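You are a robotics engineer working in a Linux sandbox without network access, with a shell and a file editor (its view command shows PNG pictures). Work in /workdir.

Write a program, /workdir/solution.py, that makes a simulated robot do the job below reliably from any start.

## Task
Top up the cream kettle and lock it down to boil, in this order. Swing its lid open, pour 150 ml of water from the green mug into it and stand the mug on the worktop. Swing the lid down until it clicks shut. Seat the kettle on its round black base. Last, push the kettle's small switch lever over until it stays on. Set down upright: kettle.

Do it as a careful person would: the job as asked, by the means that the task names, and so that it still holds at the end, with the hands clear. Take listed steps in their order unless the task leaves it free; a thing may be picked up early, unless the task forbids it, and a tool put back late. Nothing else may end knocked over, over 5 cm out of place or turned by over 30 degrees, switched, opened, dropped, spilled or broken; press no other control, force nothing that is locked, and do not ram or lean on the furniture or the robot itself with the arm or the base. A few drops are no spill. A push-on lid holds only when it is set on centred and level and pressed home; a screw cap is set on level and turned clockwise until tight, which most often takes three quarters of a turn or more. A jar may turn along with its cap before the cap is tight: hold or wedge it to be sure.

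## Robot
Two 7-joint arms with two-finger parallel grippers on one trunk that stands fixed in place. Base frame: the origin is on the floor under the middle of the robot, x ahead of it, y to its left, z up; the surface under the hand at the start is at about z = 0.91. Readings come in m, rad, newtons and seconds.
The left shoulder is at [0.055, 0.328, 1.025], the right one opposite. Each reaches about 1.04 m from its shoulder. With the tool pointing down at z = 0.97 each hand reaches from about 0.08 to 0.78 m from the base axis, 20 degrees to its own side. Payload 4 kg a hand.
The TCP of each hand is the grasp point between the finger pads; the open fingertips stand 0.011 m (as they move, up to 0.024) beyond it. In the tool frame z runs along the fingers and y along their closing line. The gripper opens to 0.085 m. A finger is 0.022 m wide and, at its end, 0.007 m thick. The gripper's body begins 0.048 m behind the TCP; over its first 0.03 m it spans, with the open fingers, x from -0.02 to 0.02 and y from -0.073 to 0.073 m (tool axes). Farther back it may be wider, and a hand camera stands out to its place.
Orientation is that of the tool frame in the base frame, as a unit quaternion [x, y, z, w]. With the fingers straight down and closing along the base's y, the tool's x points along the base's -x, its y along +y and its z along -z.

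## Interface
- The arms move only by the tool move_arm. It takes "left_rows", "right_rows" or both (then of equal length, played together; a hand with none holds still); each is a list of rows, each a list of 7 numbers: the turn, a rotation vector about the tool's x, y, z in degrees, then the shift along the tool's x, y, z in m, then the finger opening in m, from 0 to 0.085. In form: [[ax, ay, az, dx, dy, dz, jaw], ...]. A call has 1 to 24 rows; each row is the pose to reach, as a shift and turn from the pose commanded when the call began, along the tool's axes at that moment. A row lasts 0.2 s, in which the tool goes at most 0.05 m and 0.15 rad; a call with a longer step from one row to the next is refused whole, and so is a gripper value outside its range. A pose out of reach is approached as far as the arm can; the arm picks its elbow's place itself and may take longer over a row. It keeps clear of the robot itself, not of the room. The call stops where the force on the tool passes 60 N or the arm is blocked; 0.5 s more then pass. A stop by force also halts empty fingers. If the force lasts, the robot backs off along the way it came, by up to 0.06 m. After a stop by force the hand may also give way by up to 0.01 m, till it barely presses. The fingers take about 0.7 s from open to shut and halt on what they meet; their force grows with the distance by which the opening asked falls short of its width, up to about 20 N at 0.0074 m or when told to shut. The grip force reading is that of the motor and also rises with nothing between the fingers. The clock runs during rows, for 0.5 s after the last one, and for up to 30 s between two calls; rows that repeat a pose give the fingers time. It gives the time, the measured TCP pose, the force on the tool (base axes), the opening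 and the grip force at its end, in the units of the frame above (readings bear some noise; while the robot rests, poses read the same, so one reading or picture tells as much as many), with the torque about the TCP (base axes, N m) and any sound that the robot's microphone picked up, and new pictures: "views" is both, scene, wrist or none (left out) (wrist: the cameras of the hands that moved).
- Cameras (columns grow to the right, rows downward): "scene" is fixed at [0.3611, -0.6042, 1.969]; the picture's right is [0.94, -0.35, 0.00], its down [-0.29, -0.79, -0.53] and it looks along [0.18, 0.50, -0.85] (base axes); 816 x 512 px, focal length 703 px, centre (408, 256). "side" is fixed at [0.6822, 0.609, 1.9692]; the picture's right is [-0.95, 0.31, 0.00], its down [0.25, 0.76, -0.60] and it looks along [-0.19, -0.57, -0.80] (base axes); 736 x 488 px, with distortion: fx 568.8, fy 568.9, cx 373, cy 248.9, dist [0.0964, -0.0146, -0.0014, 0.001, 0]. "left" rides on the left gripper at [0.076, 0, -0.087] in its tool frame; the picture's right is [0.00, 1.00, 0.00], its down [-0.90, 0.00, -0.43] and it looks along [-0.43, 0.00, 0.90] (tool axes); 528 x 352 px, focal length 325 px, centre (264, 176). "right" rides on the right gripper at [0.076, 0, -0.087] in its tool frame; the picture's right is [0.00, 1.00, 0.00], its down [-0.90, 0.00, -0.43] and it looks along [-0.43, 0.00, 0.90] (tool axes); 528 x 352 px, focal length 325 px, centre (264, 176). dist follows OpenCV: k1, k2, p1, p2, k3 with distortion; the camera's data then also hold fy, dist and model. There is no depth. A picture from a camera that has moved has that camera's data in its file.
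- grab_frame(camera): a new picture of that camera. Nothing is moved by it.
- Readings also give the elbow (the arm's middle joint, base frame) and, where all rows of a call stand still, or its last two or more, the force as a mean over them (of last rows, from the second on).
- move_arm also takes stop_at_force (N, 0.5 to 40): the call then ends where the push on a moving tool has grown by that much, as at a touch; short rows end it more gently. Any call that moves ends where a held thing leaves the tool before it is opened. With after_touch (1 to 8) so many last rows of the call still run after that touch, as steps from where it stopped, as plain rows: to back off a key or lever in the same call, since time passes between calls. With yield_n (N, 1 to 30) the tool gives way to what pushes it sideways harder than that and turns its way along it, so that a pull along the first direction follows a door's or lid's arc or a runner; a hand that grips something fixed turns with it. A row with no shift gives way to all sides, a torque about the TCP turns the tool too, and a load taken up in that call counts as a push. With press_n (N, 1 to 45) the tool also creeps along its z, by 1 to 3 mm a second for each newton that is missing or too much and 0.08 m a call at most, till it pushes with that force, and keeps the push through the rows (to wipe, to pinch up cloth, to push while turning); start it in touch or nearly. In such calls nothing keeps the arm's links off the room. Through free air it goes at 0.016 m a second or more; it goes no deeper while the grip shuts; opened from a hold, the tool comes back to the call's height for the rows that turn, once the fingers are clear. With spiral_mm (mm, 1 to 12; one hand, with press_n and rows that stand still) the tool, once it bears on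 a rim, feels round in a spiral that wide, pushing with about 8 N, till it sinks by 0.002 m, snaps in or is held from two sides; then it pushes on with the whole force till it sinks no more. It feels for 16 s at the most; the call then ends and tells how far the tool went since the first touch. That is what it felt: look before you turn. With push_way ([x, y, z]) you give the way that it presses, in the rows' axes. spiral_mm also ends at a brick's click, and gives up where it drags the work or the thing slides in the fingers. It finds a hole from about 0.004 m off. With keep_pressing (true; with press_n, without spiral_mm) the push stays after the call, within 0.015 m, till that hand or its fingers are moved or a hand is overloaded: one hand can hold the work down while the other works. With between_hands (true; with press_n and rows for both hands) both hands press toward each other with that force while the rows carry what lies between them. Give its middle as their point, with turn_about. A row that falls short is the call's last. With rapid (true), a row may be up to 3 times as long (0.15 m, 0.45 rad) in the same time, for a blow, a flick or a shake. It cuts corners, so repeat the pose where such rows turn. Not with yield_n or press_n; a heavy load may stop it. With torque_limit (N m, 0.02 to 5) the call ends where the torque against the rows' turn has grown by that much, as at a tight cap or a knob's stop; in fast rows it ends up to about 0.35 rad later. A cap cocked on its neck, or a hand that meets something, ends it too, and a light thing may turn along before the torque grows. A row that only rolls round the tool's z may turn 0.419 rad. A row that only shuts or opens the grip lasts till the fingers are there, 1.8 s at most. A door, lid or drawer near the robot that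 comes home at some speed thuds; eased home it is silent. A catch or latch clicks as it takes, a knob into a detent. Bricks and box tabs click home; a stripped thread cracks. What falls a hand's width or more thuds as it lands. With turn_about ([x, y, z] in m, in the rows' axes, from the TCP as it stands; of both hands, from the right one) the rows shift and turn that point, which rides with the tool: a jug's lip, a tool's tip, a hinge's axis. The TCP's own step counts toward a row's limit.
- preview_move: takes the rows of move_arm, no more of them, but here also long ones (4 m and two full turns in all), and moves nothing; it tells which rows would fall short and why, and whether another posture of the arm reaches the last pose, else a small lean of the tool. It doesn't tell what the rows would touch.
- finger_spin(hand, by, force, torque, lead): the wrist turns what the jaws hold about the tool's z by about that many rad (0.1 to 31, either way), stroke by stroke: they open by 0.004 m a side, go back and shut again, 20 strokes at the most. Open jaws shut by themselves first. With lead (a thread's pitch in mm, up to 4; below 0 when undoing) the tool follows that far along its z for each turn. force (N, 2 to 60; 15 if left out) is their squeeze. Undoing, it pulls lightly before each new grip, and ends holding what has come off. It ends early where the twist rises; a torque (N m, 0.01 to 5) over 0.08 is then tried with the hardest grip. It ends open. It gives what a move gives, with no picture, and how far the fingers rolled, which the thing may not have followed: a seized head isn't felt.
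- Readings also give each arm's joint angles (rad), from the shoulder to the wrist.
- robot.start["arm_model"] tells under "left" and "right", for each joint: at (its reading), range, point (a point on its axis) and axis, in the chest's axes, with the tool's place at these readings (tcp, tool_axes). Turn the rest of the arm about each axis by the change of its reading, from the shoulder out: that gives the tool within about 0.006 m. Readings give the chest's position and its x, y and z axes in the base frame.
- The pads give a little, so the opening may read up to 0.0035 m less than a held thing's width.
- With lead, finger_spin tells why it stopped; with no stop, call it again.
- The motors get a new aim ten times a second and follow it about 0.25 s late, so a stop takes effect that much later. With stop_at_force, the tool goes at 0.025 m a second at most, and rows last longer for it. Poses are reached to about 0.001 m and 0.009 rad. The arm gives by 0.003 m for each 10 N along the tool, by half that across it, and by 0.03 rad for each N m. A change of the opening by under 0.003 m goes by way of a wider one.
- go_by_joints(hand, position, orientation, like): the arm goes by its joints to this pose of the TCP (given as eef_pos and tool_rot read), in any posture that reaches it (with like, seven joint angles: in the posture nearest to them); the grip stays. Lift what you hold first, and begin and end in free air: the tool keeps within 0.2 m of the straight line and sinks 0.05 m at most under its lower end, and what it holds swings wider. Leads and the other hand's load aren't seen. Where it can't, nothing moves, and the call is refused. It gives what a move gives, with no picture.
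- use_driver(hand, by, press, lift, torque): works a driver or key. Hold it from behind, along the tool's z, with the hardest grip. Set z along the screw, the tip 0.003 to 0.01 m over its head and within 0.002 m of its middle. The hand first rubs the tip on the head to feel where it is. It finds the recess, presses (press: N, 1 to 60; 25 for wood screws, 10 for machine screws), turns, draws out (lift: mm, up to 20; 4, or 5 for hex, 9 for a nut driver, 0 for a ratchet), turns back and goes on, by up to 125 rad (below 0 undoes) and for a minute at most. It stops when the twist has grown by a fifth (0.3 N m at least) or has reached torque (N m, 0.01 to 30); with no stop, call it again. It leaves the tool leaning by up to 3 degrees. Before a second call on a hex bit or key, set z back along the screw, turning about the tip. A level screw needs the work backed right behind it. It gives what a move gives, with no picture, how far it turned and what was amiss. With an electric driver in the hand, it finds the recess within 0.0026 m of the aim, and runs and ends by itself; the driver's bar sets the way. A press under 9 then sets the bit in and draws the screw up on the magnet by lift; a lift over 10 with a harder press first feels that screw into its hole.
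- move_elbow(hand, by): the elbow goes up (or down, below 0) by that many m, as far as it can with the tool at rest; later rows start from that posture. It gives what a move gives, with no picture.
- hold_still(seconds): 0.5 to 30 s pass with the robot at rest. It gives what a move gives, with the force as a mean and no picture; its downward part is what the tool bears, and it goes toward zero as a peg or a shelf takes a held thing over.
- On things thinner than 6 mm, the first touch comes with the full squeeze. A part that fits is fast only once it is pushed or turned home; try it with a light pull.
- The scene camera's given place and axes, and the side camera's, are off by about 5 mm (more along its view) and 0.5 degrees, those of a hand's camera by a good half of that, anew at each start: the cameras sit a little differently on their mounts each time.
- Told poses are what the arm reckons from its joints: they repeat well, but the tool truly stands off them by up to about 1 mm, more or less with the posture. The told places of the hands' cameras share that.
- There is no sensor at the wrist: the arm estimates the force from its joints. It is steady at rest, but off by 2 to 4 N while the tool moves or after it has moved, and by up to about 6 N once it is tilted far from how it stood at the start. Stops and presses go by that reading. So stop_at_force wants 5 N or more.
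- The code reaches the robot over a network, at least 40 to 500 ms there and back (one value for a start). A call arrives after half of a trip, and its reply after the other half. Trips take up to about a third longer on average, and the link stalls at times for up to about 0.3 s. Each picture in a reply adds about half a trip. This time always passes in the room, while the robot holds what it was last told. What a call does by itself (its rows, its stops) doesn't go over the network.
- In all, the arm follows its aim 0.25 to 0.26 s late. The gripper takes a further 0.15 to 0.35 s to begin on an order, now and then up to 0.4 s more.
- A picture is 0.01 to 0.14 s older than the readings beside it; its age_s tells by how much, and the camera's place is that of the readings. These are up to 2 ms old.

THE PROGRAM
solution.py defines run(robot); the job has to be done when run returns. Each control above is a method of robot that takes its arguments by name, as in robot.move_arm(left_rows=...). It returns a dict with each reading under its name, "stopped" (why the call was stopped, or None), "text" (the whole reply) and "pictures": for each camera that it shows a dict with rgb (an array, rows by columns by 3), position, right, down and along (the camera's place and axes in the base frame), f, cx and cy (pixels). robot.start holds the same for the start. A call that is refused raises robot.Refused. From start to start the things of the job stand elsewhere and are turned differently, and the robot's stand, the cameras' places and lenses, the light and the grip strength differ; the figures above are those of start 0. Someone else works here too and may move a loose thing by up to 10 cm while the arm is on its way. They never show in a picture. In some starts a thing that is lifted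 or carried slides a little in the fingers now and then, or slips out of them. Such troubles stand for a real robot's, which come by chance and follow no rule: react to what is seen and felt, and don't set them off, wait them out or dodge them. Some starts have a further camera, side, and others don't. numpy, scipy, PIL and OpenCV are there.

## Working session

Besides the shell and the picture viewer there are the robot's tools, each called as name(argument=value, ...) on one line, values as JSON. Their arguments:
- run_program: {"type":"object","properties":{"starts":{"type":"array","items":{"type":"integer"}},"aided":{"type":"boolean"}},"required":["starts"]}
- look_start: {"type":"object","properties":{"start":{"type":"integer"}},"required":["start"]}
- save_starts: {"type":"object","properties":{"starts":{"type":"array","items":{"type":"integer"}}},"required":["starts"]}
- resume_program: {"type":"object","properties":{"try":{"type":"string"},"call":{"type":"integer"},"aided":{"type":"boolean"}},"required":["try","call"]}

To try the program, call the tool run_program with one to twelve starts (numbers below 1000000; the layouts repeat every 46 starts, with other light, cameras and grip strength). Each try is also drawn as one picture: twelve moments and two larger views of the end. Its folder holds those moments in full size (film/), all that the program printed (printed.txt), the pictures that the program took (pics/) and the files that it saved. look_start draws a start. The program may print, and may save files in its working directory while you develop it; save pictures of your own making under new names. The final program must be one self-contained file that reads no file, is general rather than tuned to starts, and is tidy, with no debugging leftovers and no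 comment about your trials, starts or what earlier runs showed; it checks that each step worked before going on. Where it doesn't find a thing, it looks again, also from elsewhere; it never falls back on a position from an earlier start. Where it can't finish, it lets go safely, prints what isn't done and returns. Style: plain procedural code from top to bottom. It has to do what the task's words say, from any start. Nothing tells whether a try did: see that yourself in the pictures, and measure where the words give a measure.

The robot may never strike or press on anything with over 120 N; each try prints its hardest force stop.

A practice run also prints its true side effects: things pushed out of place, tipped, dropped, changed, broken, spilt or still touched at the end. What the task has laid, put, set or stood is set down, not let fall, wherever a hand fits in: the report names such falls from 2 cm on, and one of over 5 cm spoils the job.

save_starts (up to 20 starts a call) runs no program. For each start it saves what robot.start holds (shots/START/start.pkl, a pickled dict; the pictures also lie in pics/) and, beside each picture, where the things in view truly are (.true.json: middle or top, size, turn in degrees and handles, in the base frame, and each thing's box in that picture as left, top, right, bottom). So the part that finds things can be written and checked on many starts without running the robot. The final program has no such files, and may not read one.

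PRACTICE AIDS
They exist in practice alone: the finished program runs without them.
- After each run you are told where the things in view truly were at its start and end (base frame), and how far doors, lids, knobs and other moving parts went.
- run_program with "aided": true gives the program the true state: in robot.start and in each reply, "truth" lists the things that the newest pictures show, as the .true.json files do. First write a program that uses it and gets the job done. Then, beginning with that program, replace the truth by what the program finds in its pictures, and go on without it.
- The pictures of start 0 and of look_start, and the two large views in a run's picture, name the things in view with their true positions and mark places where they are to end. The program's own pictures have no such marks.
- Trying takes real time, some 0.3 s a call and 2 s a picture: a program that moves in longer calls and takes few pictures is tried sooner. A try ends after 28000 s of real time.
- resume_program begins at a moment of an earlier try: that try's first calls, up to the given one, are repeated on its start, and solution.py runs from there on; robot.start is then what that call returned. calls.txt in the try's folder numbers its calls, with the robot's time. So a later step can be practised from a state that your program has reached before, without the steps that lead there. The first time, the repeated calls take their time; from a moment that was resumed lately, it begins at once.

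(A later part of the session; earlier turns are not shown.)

View /workdir/view/a.png

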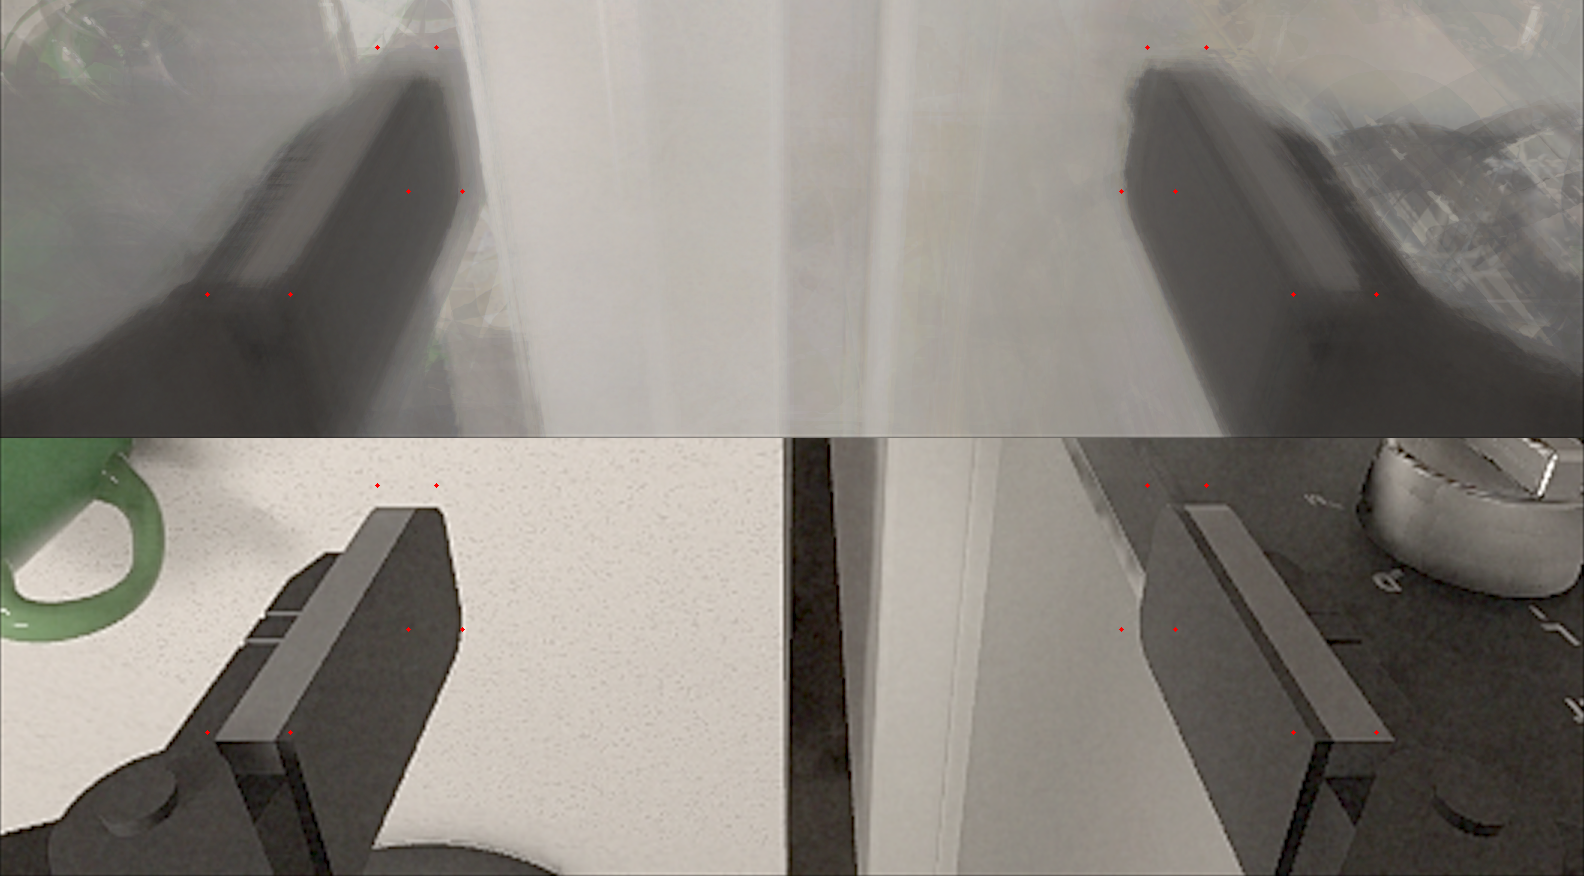

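```bash
cd /workdir; ls; ls dev dev/src; wc -l dev/src/*.py; cat dev/build.sh; cat dev/src/10_head.py dev/src/20_geom.py
```

```text
__pycache__
dev
pics
runs
shots
solution.py
start0
view
dev:
__pycache__
build.sh
cam.py
dbg.py
e1.py
e10.py
e2.py
e3.py
e4.py
e5.py
e6.py
e7.py
e8.py
e9.py
gl.py
kin0.py
level.py
lg.sh
lib0.py
mock.py
mont.py
nopour.py
quiet.py
spyrun.py
src
stub.py
summ.py
t_arr.py
t_c.py
t_cord.py
t_job.py
t_map.py
t_plan.py
t_plug.py
t_r.py
t_s2.py
t_slide.py
t_st.py
t_sw.py
t_tq.py
t_tq2.py

dev/src:
10_head.py
20_geom.py
30_arm.py
40_move.py
60_plan.py
70_job.py
   72 dev/src/10_head.py
  101 dev/src/20_geom.py
  331 dev/src/30_arm.py
  112 dev/src/40_move.py
  319 dev/src/60_plan.py
  263 dev/src/70_job.py
 1198 total
#!/bin/bash
# build.sh [extra dev files...]  : concatenates dev/src/*.py (+ extras) into solution.py
cd /workdir; python3 - "$@" <<'P'
import sys,glob
parts=[open(f).read().strip('\n') for f in sorted(glob.glob('dev/src/*.py'))+sys.argv[1:]]
open('solution.py','w').write('\n\n\n'.join(parts)+'\n')
P
python3 -m py_compile solution.py
"""Top up the kettle from the green mug, shut it, seat it on its base and switch it on."""

import collections
import contextlib
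import functools
import heapq
import itertools
from types import SimpleNamespace

import cv2
import numpy as np
from scipy import ndimage
from scipy.spatial.transform import Rotation

HANDS = ("left", "right")
AHEAD, LEFT, UP = np.eye(3)
WORKTOP_Z = 0.91
TRIES = 8
JAW_OPEN = 0.085
SHOULDER_TORQUE = 34.8
CAMERA_AT = np.array([0.076, 0.0, -0.087])
CAMERA_ALONG = np.array([-0.4306, 0.0, 0.9025])

# Kettle frame: origin under the middle of the body, x toward the handle, z up.
KNOB = np.array([-0.0128, 0.0, 0.2225])
KNOB_WIDTH = HANDLE_WIDTH = 0.0236
HINGE = np.array([0.0616, 0.0, 0.199])
LID_OPEN = np.radians(82)
LID_OVERRUN = np.radians(2)
KETTLE_RIM_Z = 0.196
KETTLE_HANDLE = np.array([[0.060, 0, 0.179], [0.100, 0, 0.180], [0.121, 0, 0.160],
                          [0.127, 0, 0.065], [0.105, 0, 0.043], [0.076, 0, 0.036]])
LEVER_BEARING = np.radians(-60)
LEVER_PIVOT = np.array([0.072, 0.0, 0.022])
LEVER_PADDLE = np.array([0.116, 0.0, 0.026])
LEVER_ON = np.radians(14)
KETTLE_MASS = 1.5
HOOK_ROLL = np.radians(11)
HOOK_RISE = 0.014

# Mug frame: origin under the middle of the body, x toward the handle, z up.
MUG_RADIUS = 0.039
MUG_HEIGHT = 0.095
MUG_BORE = 0.035
MUG_FLOOR_Z = 0.006
MUG_MASS = 0.46
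MUG_LIFT = 0.226
POUR_PITCH = np.radians(22)
POUR_LEAD = np.radians(4)
WANTED_ML = 150
SPARE_ML = 7

BASE_RADIUS = 0.0895
BASE_RIM_Z = 0.023
BASE_SEAT_Z = 0.017
CARRY_HEIGHT = 0.031

# Kitchen frame: origin at the worktop's front left corner, x toward the wall.
SINK = np.array([[0.092, -0.782, 0], [0.597, -0.782, 0], [0.597, -1.312, 0], [0.092, -1.312, 0]])

# Poses (x, y, yaw) that suit the arms' reach.
HANDY_KETTLE = (0.54, -0.09, np.radians(-98))
HANDY_MUG = (0.53, 0.18, np.radians(40))
TURNING_PLACE = (0.5, -0.27, 0.0)


class Setback(Exception):
    """A step did not work out this time."""


def changed(record, **fields):
    return SimpleNamespace(**{**vars(record), **fields})
# ---------------------------------------------------------------- geometry
# A pose is a 4 x 4 matrix; the helpers also take stacks of them.

def unit(v):
    v = np.asarray(v, float)
    return v / np.maximum(np.linalg.norm(v, axis=-1, keepdims=True), 1e-12)


def wrap(angle):
    return (angle + np.pi) % (2 * np.pi) - np.pi


def heading(angle):
    return np.stack([np.cos(angle), np.sin(angle), np.zeros_like(angle, float)], -1)


def bearing(v):
    return np.arctan2(v[..., 1], v[..., 0])


def degrees_range(first, last, step):
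    return np.radians(np.arange(first, last + 1, step))


def yaw_of(pose):
    return bearing(axis(pose, 0))


def place(pose):
    return pose[..., :3, 3]


def axis(pose, index):
    return pose[..., :3, index]


def make_pose(at=(0, 0, 0), turn=(0, 0, 0)):
    pose = np.eye(4)
    pose[:3, :3] = cv2.Rodrigues(np.array(turn, float))[0]
    pose[:3, 3] = at
    return pose


def turn_about(point, turn):
    return make_pose(point, turn) @ make_pose(-np.asarray(point, float))


def pose_along(at, z, x):
    """The pose at a point whose z axis is given and whose x axis is as near to x as can be."""
    z = unit(z)
    x = unit(x - z * np.dot(x, z))
    pose = np.eye(4)
    pose[:3] = np.column_stack([x, np.cross(z, x), z, at])
    return pose


def tool_pose(at, course, pitch, roll=0.0):
    """The tool pointing along a course and pitched down; without roll its camera is on top."""
    level = np.array([[0, 0, 1, 0], [0, -1, 0, 0], [1, 0, 0, 0], [0, 0, 0, 1]])
    return make_pose(at, UP * course) @ make_pose(turn=LEFT * pitch) @ level @ make_pose(turn=UP * roll)


def standing(x, y, yaw=0.0, height=0.0):
    return make_pose([x, y, WORKTOP_Z + height], UP * yaw)


def raised(pose, height):
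    return make_pose(UP * height) @ pose


def backed(pose, distance):
    return pose @ make_pose(-UP * distance)


def apply(pose, points):
    points = np.asarray(points, float)
    shift = place(pose) if points.ndim == 1 else place(pose)[..., None, :]
    return points @ np.swapaxes(pose[..., :3, :3], -1, -2) + shift


def turn_between(a, b):
    """Rotation vector, in base axes, from pose a to pose b."""
    return Rotation.from_matrix(b[..., :3, :3] @ np.swapaxes(a[..., :3, :3], -1, -2)).as_rotvec()


def gap_between(a, b):
    return np.linalg.norm(place(b) - place(a), axis=-1), np.linalg.norm(turn_between(a, b), axis=-1)


def in_steps(poses, step, turn):
    """Poses along the straight legs between the given ones, without the first."""
    out = []
    for a, b in zip(poses[:-1], poses[1:]):
        distance, angle = gap_between(a, b)
        count = max(1, int(np.ceil(max(np.max(distance) / step, np.max(angle) / turn))))
        whole_turn = turn_between(a, b)
        for share in np.arange(1, count + 1) / count:
            pose = a + (b - a) * share
            pose[..., :3, :3] = Rotation.from_rotvec(whole_turn * share).as_matrix() @ a[..., :3, :3]
            out.append(pose)
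    return out
```

```bash
cd /workdir; cat dev/src/30_arm.py dev/src/40_move.py
```

```text
# ---------------------------------------------------------------- arm kinematics

def read_arm(start, hand):
    model = start["arm_model"][hand]
    chest = np.eye(4)
    chest[:3] = np.column_stack([*start["chest axes"], start["chest position"]])
    points = apply(chest, model["point"] + [model["tcp"]])
    axes = unit(np.array(model["axis"]) @ chest[:3, :3].T)
    tool = chest @ pose_along(model["tcp"], model["tool_axes"][2], model["tool_axes"][0])
    low, high = np.array(model["range"]).T
    low[3] = max(low[3], 0.25)
    return SimpleNamespace(at=np.array(model["at"]), low=low, high=high, foot=points[0], axes=axes,
                           links=np.diff(points, axis=0), tool=tool[:3, :3],
                           shoulder=np.array([*points[0, :2], points[1, 2]]),
                           skews=np.array([np.cross(np.eye(3), a) for a in axes]))


def forward(arm, joints):
    """Tool poses, joint points and joint axes for rows of joint angles."""
    angles = np.atleast_2d(joints) - arm.at
    count = len(angles)
    sines, cosines = np.sin(angles)[..., None, None], np.cos(angles)[..., None, None]
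    turns = np.eye(3) + sines * arm.skews + (1 - cosines) * (arm.skews @ arm.skews)
    points, axes = np.empty((2, count, 7, 3))
    rotation, point = np.eye(3), arm.foot
    for i in range(7):
        points[:, i], axes[:, i] = point, rotation @ arm.axes[i]
        rotation = rotation @ turns[:, i]
        point = point + rotation @ arm.links[i]
    tools = np.tile(np.eye(4), (count, 1, 1))
    tools[:, :3, :3], tools[:, :3, 3] = rotation @ arm.tool, point
    return tools, points, axes


def follow(arm, joints, targets, rounds=2):
    """The nearest joint angles that reach the targets, and by how much they fall short."""
    bending = [1, 3, 5]
    for done in range(rounds + 1):
        tools, points, axes = forward(arm, joints)
        twist = np.cross(tools[:, :3, :3], targets[..., :3, :3], axis=-2).sum(-1) / 2
        miss = np.concatenate([place(targets) - place(tools), 0.3 * twist], 1)
        if done == rounds:
            return joints, np.linalg.norm(miss, axis=1)
        rates = np.concatenate([np.cross(axes, place(tools)[:, None] - points), 0.3 * axes], 2)
        change = (rates @ np.linalg.solve(np.swapaxes(rates, 1, 2) @ rates + 1e-4 * np.eye(6), miss[..., None]))[..., 0]
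        joints = joints + change / np.maximum(1, np.abs(change).max(1, keepdims=True) / 0.4)
        joints[:, bending] = np.clip(joints[:, bending], arm.low[bending], arm.high[bending])


def postures(arm, targets, swivels):
    """Joint angles for the targets, with the elbow swung out of its highest place by the swivels."""
    (tool,), (points,), (axes,) = forward(arm, np.zeros(7))
    upper, fore, palm = np.linalg.norm(np.diff([points[1], points[3], points[5], place(tool)], axis=0), axis=1)
    rest = pose_along(UP, UP, np.cross(axes[3], UP))[:3, :3]
    signs = np.sign(axes @ (UP + axes[3]))
    span = place(targets) - palm * axis(targets, 2) - arm.shoulder
    length = np.clip(np.linalg.norm(span, axis=1), upper - fore + 0.01, upper + fore - 0.002)
    along = unit(span)
    across = unit(np.cross(UP, along))
    hinge = across * np.cos(swivels)[:, None] + np.cross(along, across) * np.sin(swivels)[:, None]
    rise = np.arccos((upper ** 2 + length ** 2 - fore ** 2) / (2 * upper * length))
    bend = np.arccos((length ** 2 - upper ** 2 - fore ** 2) / (2 * upper * fore))
    bone = Rotation.from_rotvec(-hinge * rise[:, None]).apply(along)
    upper_arm = np.stack([np.cross(hinge, bone), hinge, bone], -1)
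    forearm = upper_arm @ Rotation.from_rotvec(LEFT * bend[:, None]).as_matrix()
    wrist = np.swapaxes(forearm, 1, 2) @ targets[:, :3, :3] @ tool[:3, :3].T @ rest
    return signs * np.column_stack([*ball_joint(rest.T @ upper_arm), bend, *ball_joint(wrist)])


def ball_joint(m):
    """The angles about z, y and z that make up the rotations."""
    return np.arctan2(m[:, 1, 2], m[:, 0, 2]), np.arccos(m[:, 2, 2].clip(-1, 1)), np.arctan2(m[:, 2, 1], -m[:, 2, 0])


def twins(tracks):
    """The four joint tracks (shoulder or wrist turned over) that give the arm the same shapes."""
    out = []
    for shoulder, wrist in itertools.product((0, 1), repeat=2):
        twin = tracks * [1, 1 - 2 * shoulder, 1, 1, 1, 1 - 2 * wrist, 1]
        twin = twin + np.pi * np.array([shoulder, 0, shoulder, 0, wrist, 0, wrist])
        out.append(twin + wrap(twin[0]) - twin[0])
    return np.array(out)


def shoulder_strain(arm, loads, grip, mass):
    """The share of the shoulder's torque that it takes to hold a thing at each of the poses."""
    tools, points, axes = forward(arm, postures(arm, loads @ grip, np.zeros(len(loads))))
    levers = np.stack([points[:, 3], points[:, 5], place(tools), place(np.array(loads))], -1) - points[:, 1, :, None]
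    moments = np.cross(levers @ [1.98, 1.96, 1.08, mass], 9.81 * UP)
    return np.abs((moments * axes[:, 1]).sum(1)) / SHOULDER_TORQUE


# ---------------------------------------------------------------- clearance
# The arms and their loads are sets of balls (x, y, z, radius); the room is a list of solids.

def block(pose, low, high):
    low, high = np.array(low), np.array(high)
    return "block", pose @ make_pose((low + high) / 2), (high - low) / 2


def drum(pose, foot_radius, top_radius, height):
    return "drum", pose, (foot_radius, top_radius, height)


def rod(a, b, radius):
    return "rod", make_pose(a), (np.subtract(b, a), radius)


def distance_to(solid, points):
    kind, pose, size = solid
    local = (points - place(pose)) @ pose[:3, :3]
    if kind == "rod":
        span, radius = size
        share = np.clip(local @ span / (span @ span), 0, 1)
        return np.linalg.norm(local - share[..., None] * span, axis=-1) - radius
    if kind == "block":
        outside = np.moveaxis(np.abs(local) - size, -1, 0)
    else:
        foot_radius, top_radius, height = size
        radius = np.interp(local[..., 2], [0, height], [foot_radius, top_radius])
        outside = np.array([np.hypot(local[..., 0], local[..., 1]) - radius,
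                            np.abs(local[..., 2] - height / 2) - height / 2])
    return np.sqrt((np.maximum(outside, 0) ** 2).sum(0)) + np.minimum(outside.max(0), 0)


def room_for(solids, centres, radii):
    """Least distance, up to 0.1 m, between the solids and each row of balls."""
    least = np.full(len(centres), 0.1)
    low, high = centres.min(0), centres.max(0)
    reach = np.linalg.norm(high - low, axis=1) / 2 + radii + 0.1
    for solid in solids:
        near = distance_to(solid, (low + high) / 2) < reach
        if near.any():
            least = np.minimum(least, (distance_to(solid, centres[:, near]) - radii[near]).min(1))
    return least


def fingertip(jaw):
    """How far the fingertips stand beyond the TCP."""
    return 0.024 - 0.013 * (jaw / JAW_OPEN) ** 2.5


def finger_balls(jaw):
    tip, half = fingertip(jaw), jaw / 2
    one = np.array([[0, half + 0.004, tip - 0.008, 0.011], [0, half + 0.008, tip - 0.028, 0.013],
                    [0, half + 0.016, tip - 0.050, 0.017]])
    return np.vstack([one, one * [1, -1, 1, 1]])


def palm_balls(jaw):
    paired = np.array([[0, 0.040 + 0.18 * jaw, -0.066, 0.020], [0, 0.018, -0.070, 0.024], [0.056, 0.026, -0.150, 0.027]])
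    single = [[0.083, 0, -0.100, 0.023], [0.053, 0, -0.115, 0.015], [-0.038, 0, -0.102, 0.028]]
    trunk = [[0, 0, -depth, 0.042] for depth in (0.115, 0.15, 0.19, 0.23, 0.27)]
    return np.vstack([paired, paired * [1, -1, 1, 1], single, trunk])


def link_balls(points, axes):
    shoulder, elbow, wrist = points[:, 1], points[:, 3], points[:, 5]
    centres = [shoulder + (elbow - shoulder) * share for share in (0.55, 0.7, 0.85)]
    centres += [elbow + side * 0.03 * axes[:, 3] for side in (-1, 1)]
    centres += [elbow + (wrist - elbow) * share for share in (0.2, 0.4, 0.6, 0.8)]
    centres += [wrist + side * 0.028 * axes[:, 5] for side in (-1, 1)]
    return np.stack(centres, 1), np.array([0.058] * 5 + [0.052] * 4 + [0.043] * 2)


def kitchen_solids(corner):
    """Wall, microwave, tap and plug, from the worktop's front left corner."""
    return [block(corner, (0.62, -2, -1), (1.2, 2, 2)), block(corner, (0.09, 0.08, -0.1), (0.62, 0.7, 0.215)),
            block(corner, (0.33, -1.14, 0), (0.62, -1.01, 0.37)),
            block(corner, (0.595, -0.316, 0.15), (0.62, -0.284, 0.19))]


def lid_pose(kettle, lid):
    return kettle @ turn_about(HINGE, LEFT * lid)


def lid_solids(kettle, lid):
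    top = lid_pose(kettle, lid)
    return [drum(top @ make_pose([0.003, 0, KETTLE_RIM_Z]), 0.06, 0.04, 0.014),
            rod(*apply(top, [KNOB - 0.012 * UP, KNOB - 0.004 * UP]), 0.012)]


def kettle_solids(kettle, lid):
    handle = apply(kettle, KETTLE_HANDLE[[0, 1, 2, 3, 5]])
    spout = apply(kettle, [[-0.045, 0, 0.17], [-0.068, 0, 0.186]])
    return [drum(kettle, 0.079, 0.063, KETTLE_RIM_Z), rod(*spout, 0.014), *lid_solids(kettle, lid),
            block(kettle @ make_pose(turn=UP * LEVER_BEARING), (0.07, -0.014, 0.016), (0.127, 0.014, 0.028)),
            *[rod(a, b, 0.012) for a, b in zip(handle[:-1], handle[1:])]]


def mug_solids(mug):
    return [drum(mug, MUG_RADIUS, MUG_RADIUS, MUG_HEIGHT), block(mug, (0.03, -0.007, 0.02), (0.076, 0.007, 0.083))]


def kettle_balls():
    foot = 0.056 * heading(degrees_range(0, 330, 30)) + 0.021 * UP
    handle = np.linspace(KETTLE_HANDLE[2], KETTLE_HANDLE[3], 5)
    tips = [0.113 * heading(LEVER_BEARING) + 0.022 * UP, [-0.067, 0, 0.186]]
    centres = np.vstack([foot, handle, tips, 0.08 * UP, 0.15 * UP])
    return np.column_stack([centres, [0.024] * 12 + [0.016] * 7 + [0.074, 0.071]])


def mug_balls():
    ring = 0.026 * heading(degrees_range(0, 300, 60))
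    centres = np.vstack([ring + 0.012 * UP, ring + 0.083 * UP, [[0, 0, 0.048], [0.055, 0, 0.04], [0.055, 0, 0.065]]])
    return np.column_stack([centres, [0.016] * 12 + [0.041, 0.022, 0.022]])


def robot_solids(bot, hand):
    """The parts of the robot that this hand's arm has to keep away from."""
    other = other_hand(hand)
    (tool,), (points,), _ = forward(bot.arm[other], bot.joints[other])
    solids = [rod(arm.shoulder - 0.4 * UP, arm.shoulder - 0.01 * UP, 0.065) for arm in bot.arm.values()]
    solids += [rod((-0.08, 0, 0.7), (-0.08, 0, 1.5), 0.04), rod((-0.03, -0.04, 1.54), (-0.03, 0.04, 1.54), 0.1),
               block(np.eye(4), (-0.2, -0.45, 0), (0.16, 0.45, 0.75)),
               rod(points[1], points[3], 0.07), rod(points[3], points[5], 0.065),
               rod(points[5], apply(tool, [0, 0, -0.03]), 0.055),
               block(tool, (-0.056, -0.075, -0.17), (0.1, 0.075, -0.04))]
    return solids


def other_hand(hand):
    return HANDS[hand == "left"]


def things_solids(bot, *without):
    """All that stands above the worktop, but for the things named."""
    makers = {"kitchen": kitchen_solids, "mug": mug_solids, "kettle": lambda pose: kettle_solids(pose, bot.lid),
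              "base": lambda pose: [drum(pose, BASE_RADIUS, BASE_RADIUS, BASE_RIM_Z)],
              "mill": lambda pose: [drum(pose, 0.032, 0.026, 0.182)]}
    return [solid for name, pose in bot.things.items() if name not in without for solid in makers[name](pose)]


def ground_solid(bot):
    """The kitchen units; until they are found, all that lies below the kettle's height."""
    if "kitchen" in bot.things:
        return block(bot.things["kitchen"], (0, -2, -1), (0.7, 0.8, 0))
    return block(standing(0.25, 0), (0, -2, -1), (1, 2, 0.23))


def surroundings(bot, hand, *without):
    return robot_solids(bot, hand) + things_solids(bot, *without) + [ground_solid(bot)]


def arm_room(arm, joints, solids, tool_balls, link_solids=()):
    """Clearance of the whole arm from the solids, and of its links alone from the link solids."""
    tools, points, axes = forward(arm, joints)
    return np.minimum(room_for(solids, apply(tools, tool_balls[:, :3]), tool_balls[:, 3]),
                      room_for([*solids, *link_solids], *link_balls(points, axes)) - 0.015)


def hand_balls(jaw):
    return np.vstack([finger_balls(jaw), palm_balls(jaw)])


# ---------------------------------------------------------------- judging paths

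def rate(bot, hand, plans, solids, jaw, link_solids=()):
    """The plans whose paths of tool poses the arm can follow, each with its cost and its first joint angles."""
    plans = [plan for plan in plans if np.isfinite(plan.cost)]
    if not plans:
        return plans
    arm, balls = bot.arm[hand], hand_balls(jaw)
    swivels = np.radians([0, -30, 30, -60, 60])
    legs = np.swapaxes(np.repeat([plan.path for plan in plans], len(swivels), 0), 0, 1)
    joints = postures(arm, legs[0], np.tile(swivels, len(plans)))
    steps = [legs[0], *in_steps(legs, 0.05, 0.25)]
    tracks = np.zeros((len(steps), len(joints), 7))
    room = np.full(len(joints), 0.1)
    alive = np.arange(len(joints))
    for i, targets in enumerate(steps):
        joints, miss = follow(arm, joints, targets[alive], 2 if i else 3)
        tracks[i, alive] = joints
        room[alive] = np.minimum(room[alive], arm_room(arm, joints, solids, balls, link_solids))
        good = (miss < 0.002) & (room[alive] > 0.008)
        joints, alive = joints[good], alive[good]
        if not len(alive):
            return []
    tracks = twins(tracks[:, alive])
    slack = np.minimum(tracks - arm.low, arm.high - tracks).min(1) / [2.5, 1, 2.5, 1, 2.5, 1, 2.5]
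    costs = (2 * np.exp(-slack / 0.15).sum(-1) + 3 * np.exp(-room[alive] / 0.02)
             + 0.1 * np.abs(np.diff(tracks, axis=1)).max(-1).sum(1)
             + 0.15 * np.abs(tracks[:, 0] - bot.joints[hand]).max(-1))
    costs[slack.min(-1) < 0.04] = np.inf
    rated = {}
    for column in np.argsort(-costs.min(0)):
        twin, number = costs[:, column].argmin(), alive[column] // len(swivels)
        if np.isfinite(costs[twin, column]):
            rated[number] = changed(plans[number], hand=hand, jaw=jaw, joints=tracks[twin, 0, column],
                                    cost=plans[number].cost + costs[twin, column])
    return list(rated.values())


def joint_route(bot, hand, goal, margin):
    """The shortest chain of joint angles to the goal that keeps a margin from all things, or None."""
    arm, start, balls = bot.arm[hand], bot.joints[hand], hand_balls(bot.jaw[hand])
    own, others = robot_solids(bot, hand), things_solids(bot) + [ground_solid(bot)]

    def room(joints):
        return np.minimum(arm_room(arm, joints, own, balls) + 0.025, arm_room(arm, joints, others, balls))

    def clear(joints):
        away = np.abs(joints[:, None] - [start, goal]).max(-1)
        return room(joints) > np.minimum(margin, (ends - 0.004 + 0.06 * away).min(1))

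    ends = room(np.array([start, goal]))
    line = np.linspace(start, goal, 6)
    tools = forward(arm, line)[0]
    shifts = itertools.product((0, -0.1), (0, -0.1, 0.1), (0, 0.06, 0.14, 0.25), (0, 0.08))
    targets = np.vstack([make_pose(shift) @ backed(tools, back) for *shift, back in shifts])
    stops = follow(arm, np.tile(line, (len(targets) // len(line), 1)), targets, 5)[0]
    stops = np.vstack([stops, stops + np.random.default_rng(0).normal(0, 0.3, stops.shape)])
    stops = stops[clear(stops) & (stops > arm.low + 0.1).all(1) & (stops < arm.high - 0.1).all(1)]
    stops = np.vstack([start, goal, stops])
    to_goal = np.abs(stops - goal).max(1) + 0.25 * (np.arange(len(stops)) != 1)
    queue, reached, checks = [(0, 0, [0])], set(), 0
    while queue and checks < 1500:
        _, length, way = heapq.heappop(queue)
        if way[-1] in reached:
            continue
        checks += 1
        a, b = stops[way[-2:][0]], stops[way[-1]]
        if not clear(np.linspace(a, b, int(np.abs(b - a).max() / 0.04) + 2)).all():
            continue
        if way[-1] == 1:
            return list(stops[way[1:]])
        reached.add(way[-1])
        lengths = length + 0.25 + np.abs(stops - b).max(1) + 0.1 * np.linalg.norm(stops - b, axis=1)
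        for stop in set(range(len(stops))) - reached:
            heapq.heappush(queue, (lengths[stop] + to_goal[stop], lengths[stop], way + [stop]))
    return None
# ---------------------------------------------------------------- moving

def note(bot, reply):
    """Keep the readings of a reply."""
    for hand in HANDS:
        bot.joints[hand] = np.array(reply[hand + "_joint angles"])
        bot.tool[hand] = make_pose(reply[hand + "_eef_pos"], Rotation.from_quat(reply[hand + "_tool_rot"]).as_rotvec())
        bot.width[hand] = reply[hand + "_gripper_width"]
        bot.force[hand] = np.array(reply.get(hand + "_mean force", reply[hand + "_ft_force"]))
    bot.clicks += "click" in str(reply.get("heard", ""))
    return reply


def play(bot, hand, poses, jaw=None, **options):
    """Send one row for each pose; gives the reason if the hand did not get to the last one."""
    if jaw is not None:
        bot.jaw[hand] = jaw
    for first in range(0, len(poses), 24):
        chunk = np.array(poses[first:first + 24])
        moves = np.linalg.inv(bot.aim[hand]) @ chunk
        rows = np.column_stack([Rotation.from_matrix(moves[:, :3, :3]).as_rotvec(degrees=True), place(moves),
                                np.full(len(moves), bot.jaw[hand])])
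        reply = note(bot, bot.robot.move_arm(**{hand + "_rows": rows.tolist()}, **options))
        if reply["stopped"] or "out of reach" in reply["text"]:
            bot.aim[hand] = bot.tool[hand]
            return reply["stopped"] or "out of reach"
        bot.aim[hand] = chunk[-1]
    return None


def glide(bot, hand, poses, jaw=None, speed=0.15, spin=0.6):
    """Move the tool in straight legs through the poses, at the speed (m/s) and spin (rad/s)."""
    reason = play(bot, hand, in_steps([bot.aim[hand], *poses], 0.2 * speed, 0.2 * spin), jaw)
    if reason:
        raise Setback(f"the {hand} hand was stopped: {reason}")


def feel(bot, hand, poses, force, speed=0.025):
    """Move slowly through the poses; tells whether a push of that force ended the move."""
    return bool(play(bot, hand, in_steps([bot.aim[hand], *poses], 0.2 * speed, 0.04), stop_at_force=force))


def set_jaw(bot, hand, jaw):
    play(bot, hand, [bot.aim[hand]], jaw)


def pause(bot, seconds):
    note(bot, bot.robot.hold_still(seconds=seconds))


def swing(bot, hand, goal):
    """Go straight to the joint angles, in parts that keep the tool near a line; tells whether the arm got there."""
    start = bot.joints[hand]
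    tools = forward(bot.arm[hand], np.linspace(start, goal, 15))[0]
    ends = place(tools[[0, -1]])
    short = np.abs(goal - start).max() < 0.3
    if short or (distance_to(rod(ends[0], ends[1] + 1e-6, 0), place(tools)).max() < 0.14
                 and place(tools)[:, 2].min() > ends[:, 2].min() - 0.03):
        try:
            reply = note(bot, bot.robot.go_by_joints(
                hand=hand, position=ends[1].tolist(), like=goal.tolist(),
                orientation=Rotation.from_matrix(tools[-1, :3, :3]).as_quat().tolist()))
        except bot.robot.Refused:
            if short:
                return False
        else:
            bot.aim[hand] = bot.tool[hand] if reply["stopped"] else tools[-1]
            if reply["stopped"]:
                raise Setback(f"the {hand} arm was stopped: {reply['stopped']}")
            return np.abs(goal - bot.joints[hand]).max() < 0.3
    return swing(bot, hand, (start + goal) / 2) and swing(bot, hand, goal)


def travel(bot, hand, goal):
    """Bring the empty arm to the joint angles through free air."""
    for margin in (0.04, 0.03, 0.025):
        route = joint_route(bot, hand, goal, margin)
        if route and all(swing(bot, hand, stop) for stop in route):
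            return
        play(bot, hand, in_steps([bot.aim[hand], raised(bot.aim[hand], 0.04)], 0.02, 1))
    raise Setback(f"the {hand} arm found no free way")


def rest(bot, hand):
    if np.abs(bot.joints[hand] - bot.rest[hand]).max() > 0.3:
        travel(bot, hand, bot.rest[hand])


def looking_at(target, course, pitch, distance, roll=0.0):
    """The tool pose whose camera looks at the target along a course, pitched down, from a distance."""
    pose = tool_pose(target, course, pitch - np.cos(roll) * np.arccos(CAMERA_ALONG[2]), roll)
    return pose @ make_pose(-CAMERA_AT - distance * CAMERA_ALONG)


def resting_joints(bot, hand):
    """A posture out of the other arm's way, from which the hand's camera sees the worktop before the robot."""
    side = 1 if hand == "right" else -1
    plans = [new_plan([looking_at([0.6, -0.06 * side, WORKTOP_Z], np.radians(course) * side, np.radians(pitch), 0.72)],
                      abs(course - 60) / 20 + abs(pitch - 48) / 10) for course in (50, 60) for pitch in (48, 54)]
    return cheapest(rate(bot, hand, plans, surroundings(bot, hand), JAW_OPEN)).joints


def wake(robot):
    """The program's state: what the robot reads, what it was told, and what it has found."""
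    bot = SimpleNamespace(robot=robot, arm={hand: read_arm(robot.start, hand) for hand in HANDS}, joints={}, tool={},
                          width={}, force={}, clicks=0, things={}, seen_close=set(), lid=0.0, lever=0.0,
                          poured=0.0, plan=None, cameras=list(robot.start["pictures"]), mounts={})
    note(bot, robot.start)
    bot.aim = dict(bot.tool)
    bot.jaw = {hand: min(JAW_OPEN, bot.width[hand]) for hand in HANDS}
    bot.rest = {hand: resting_joints(bot, hand) for hand in HANDS}
    return bot
```

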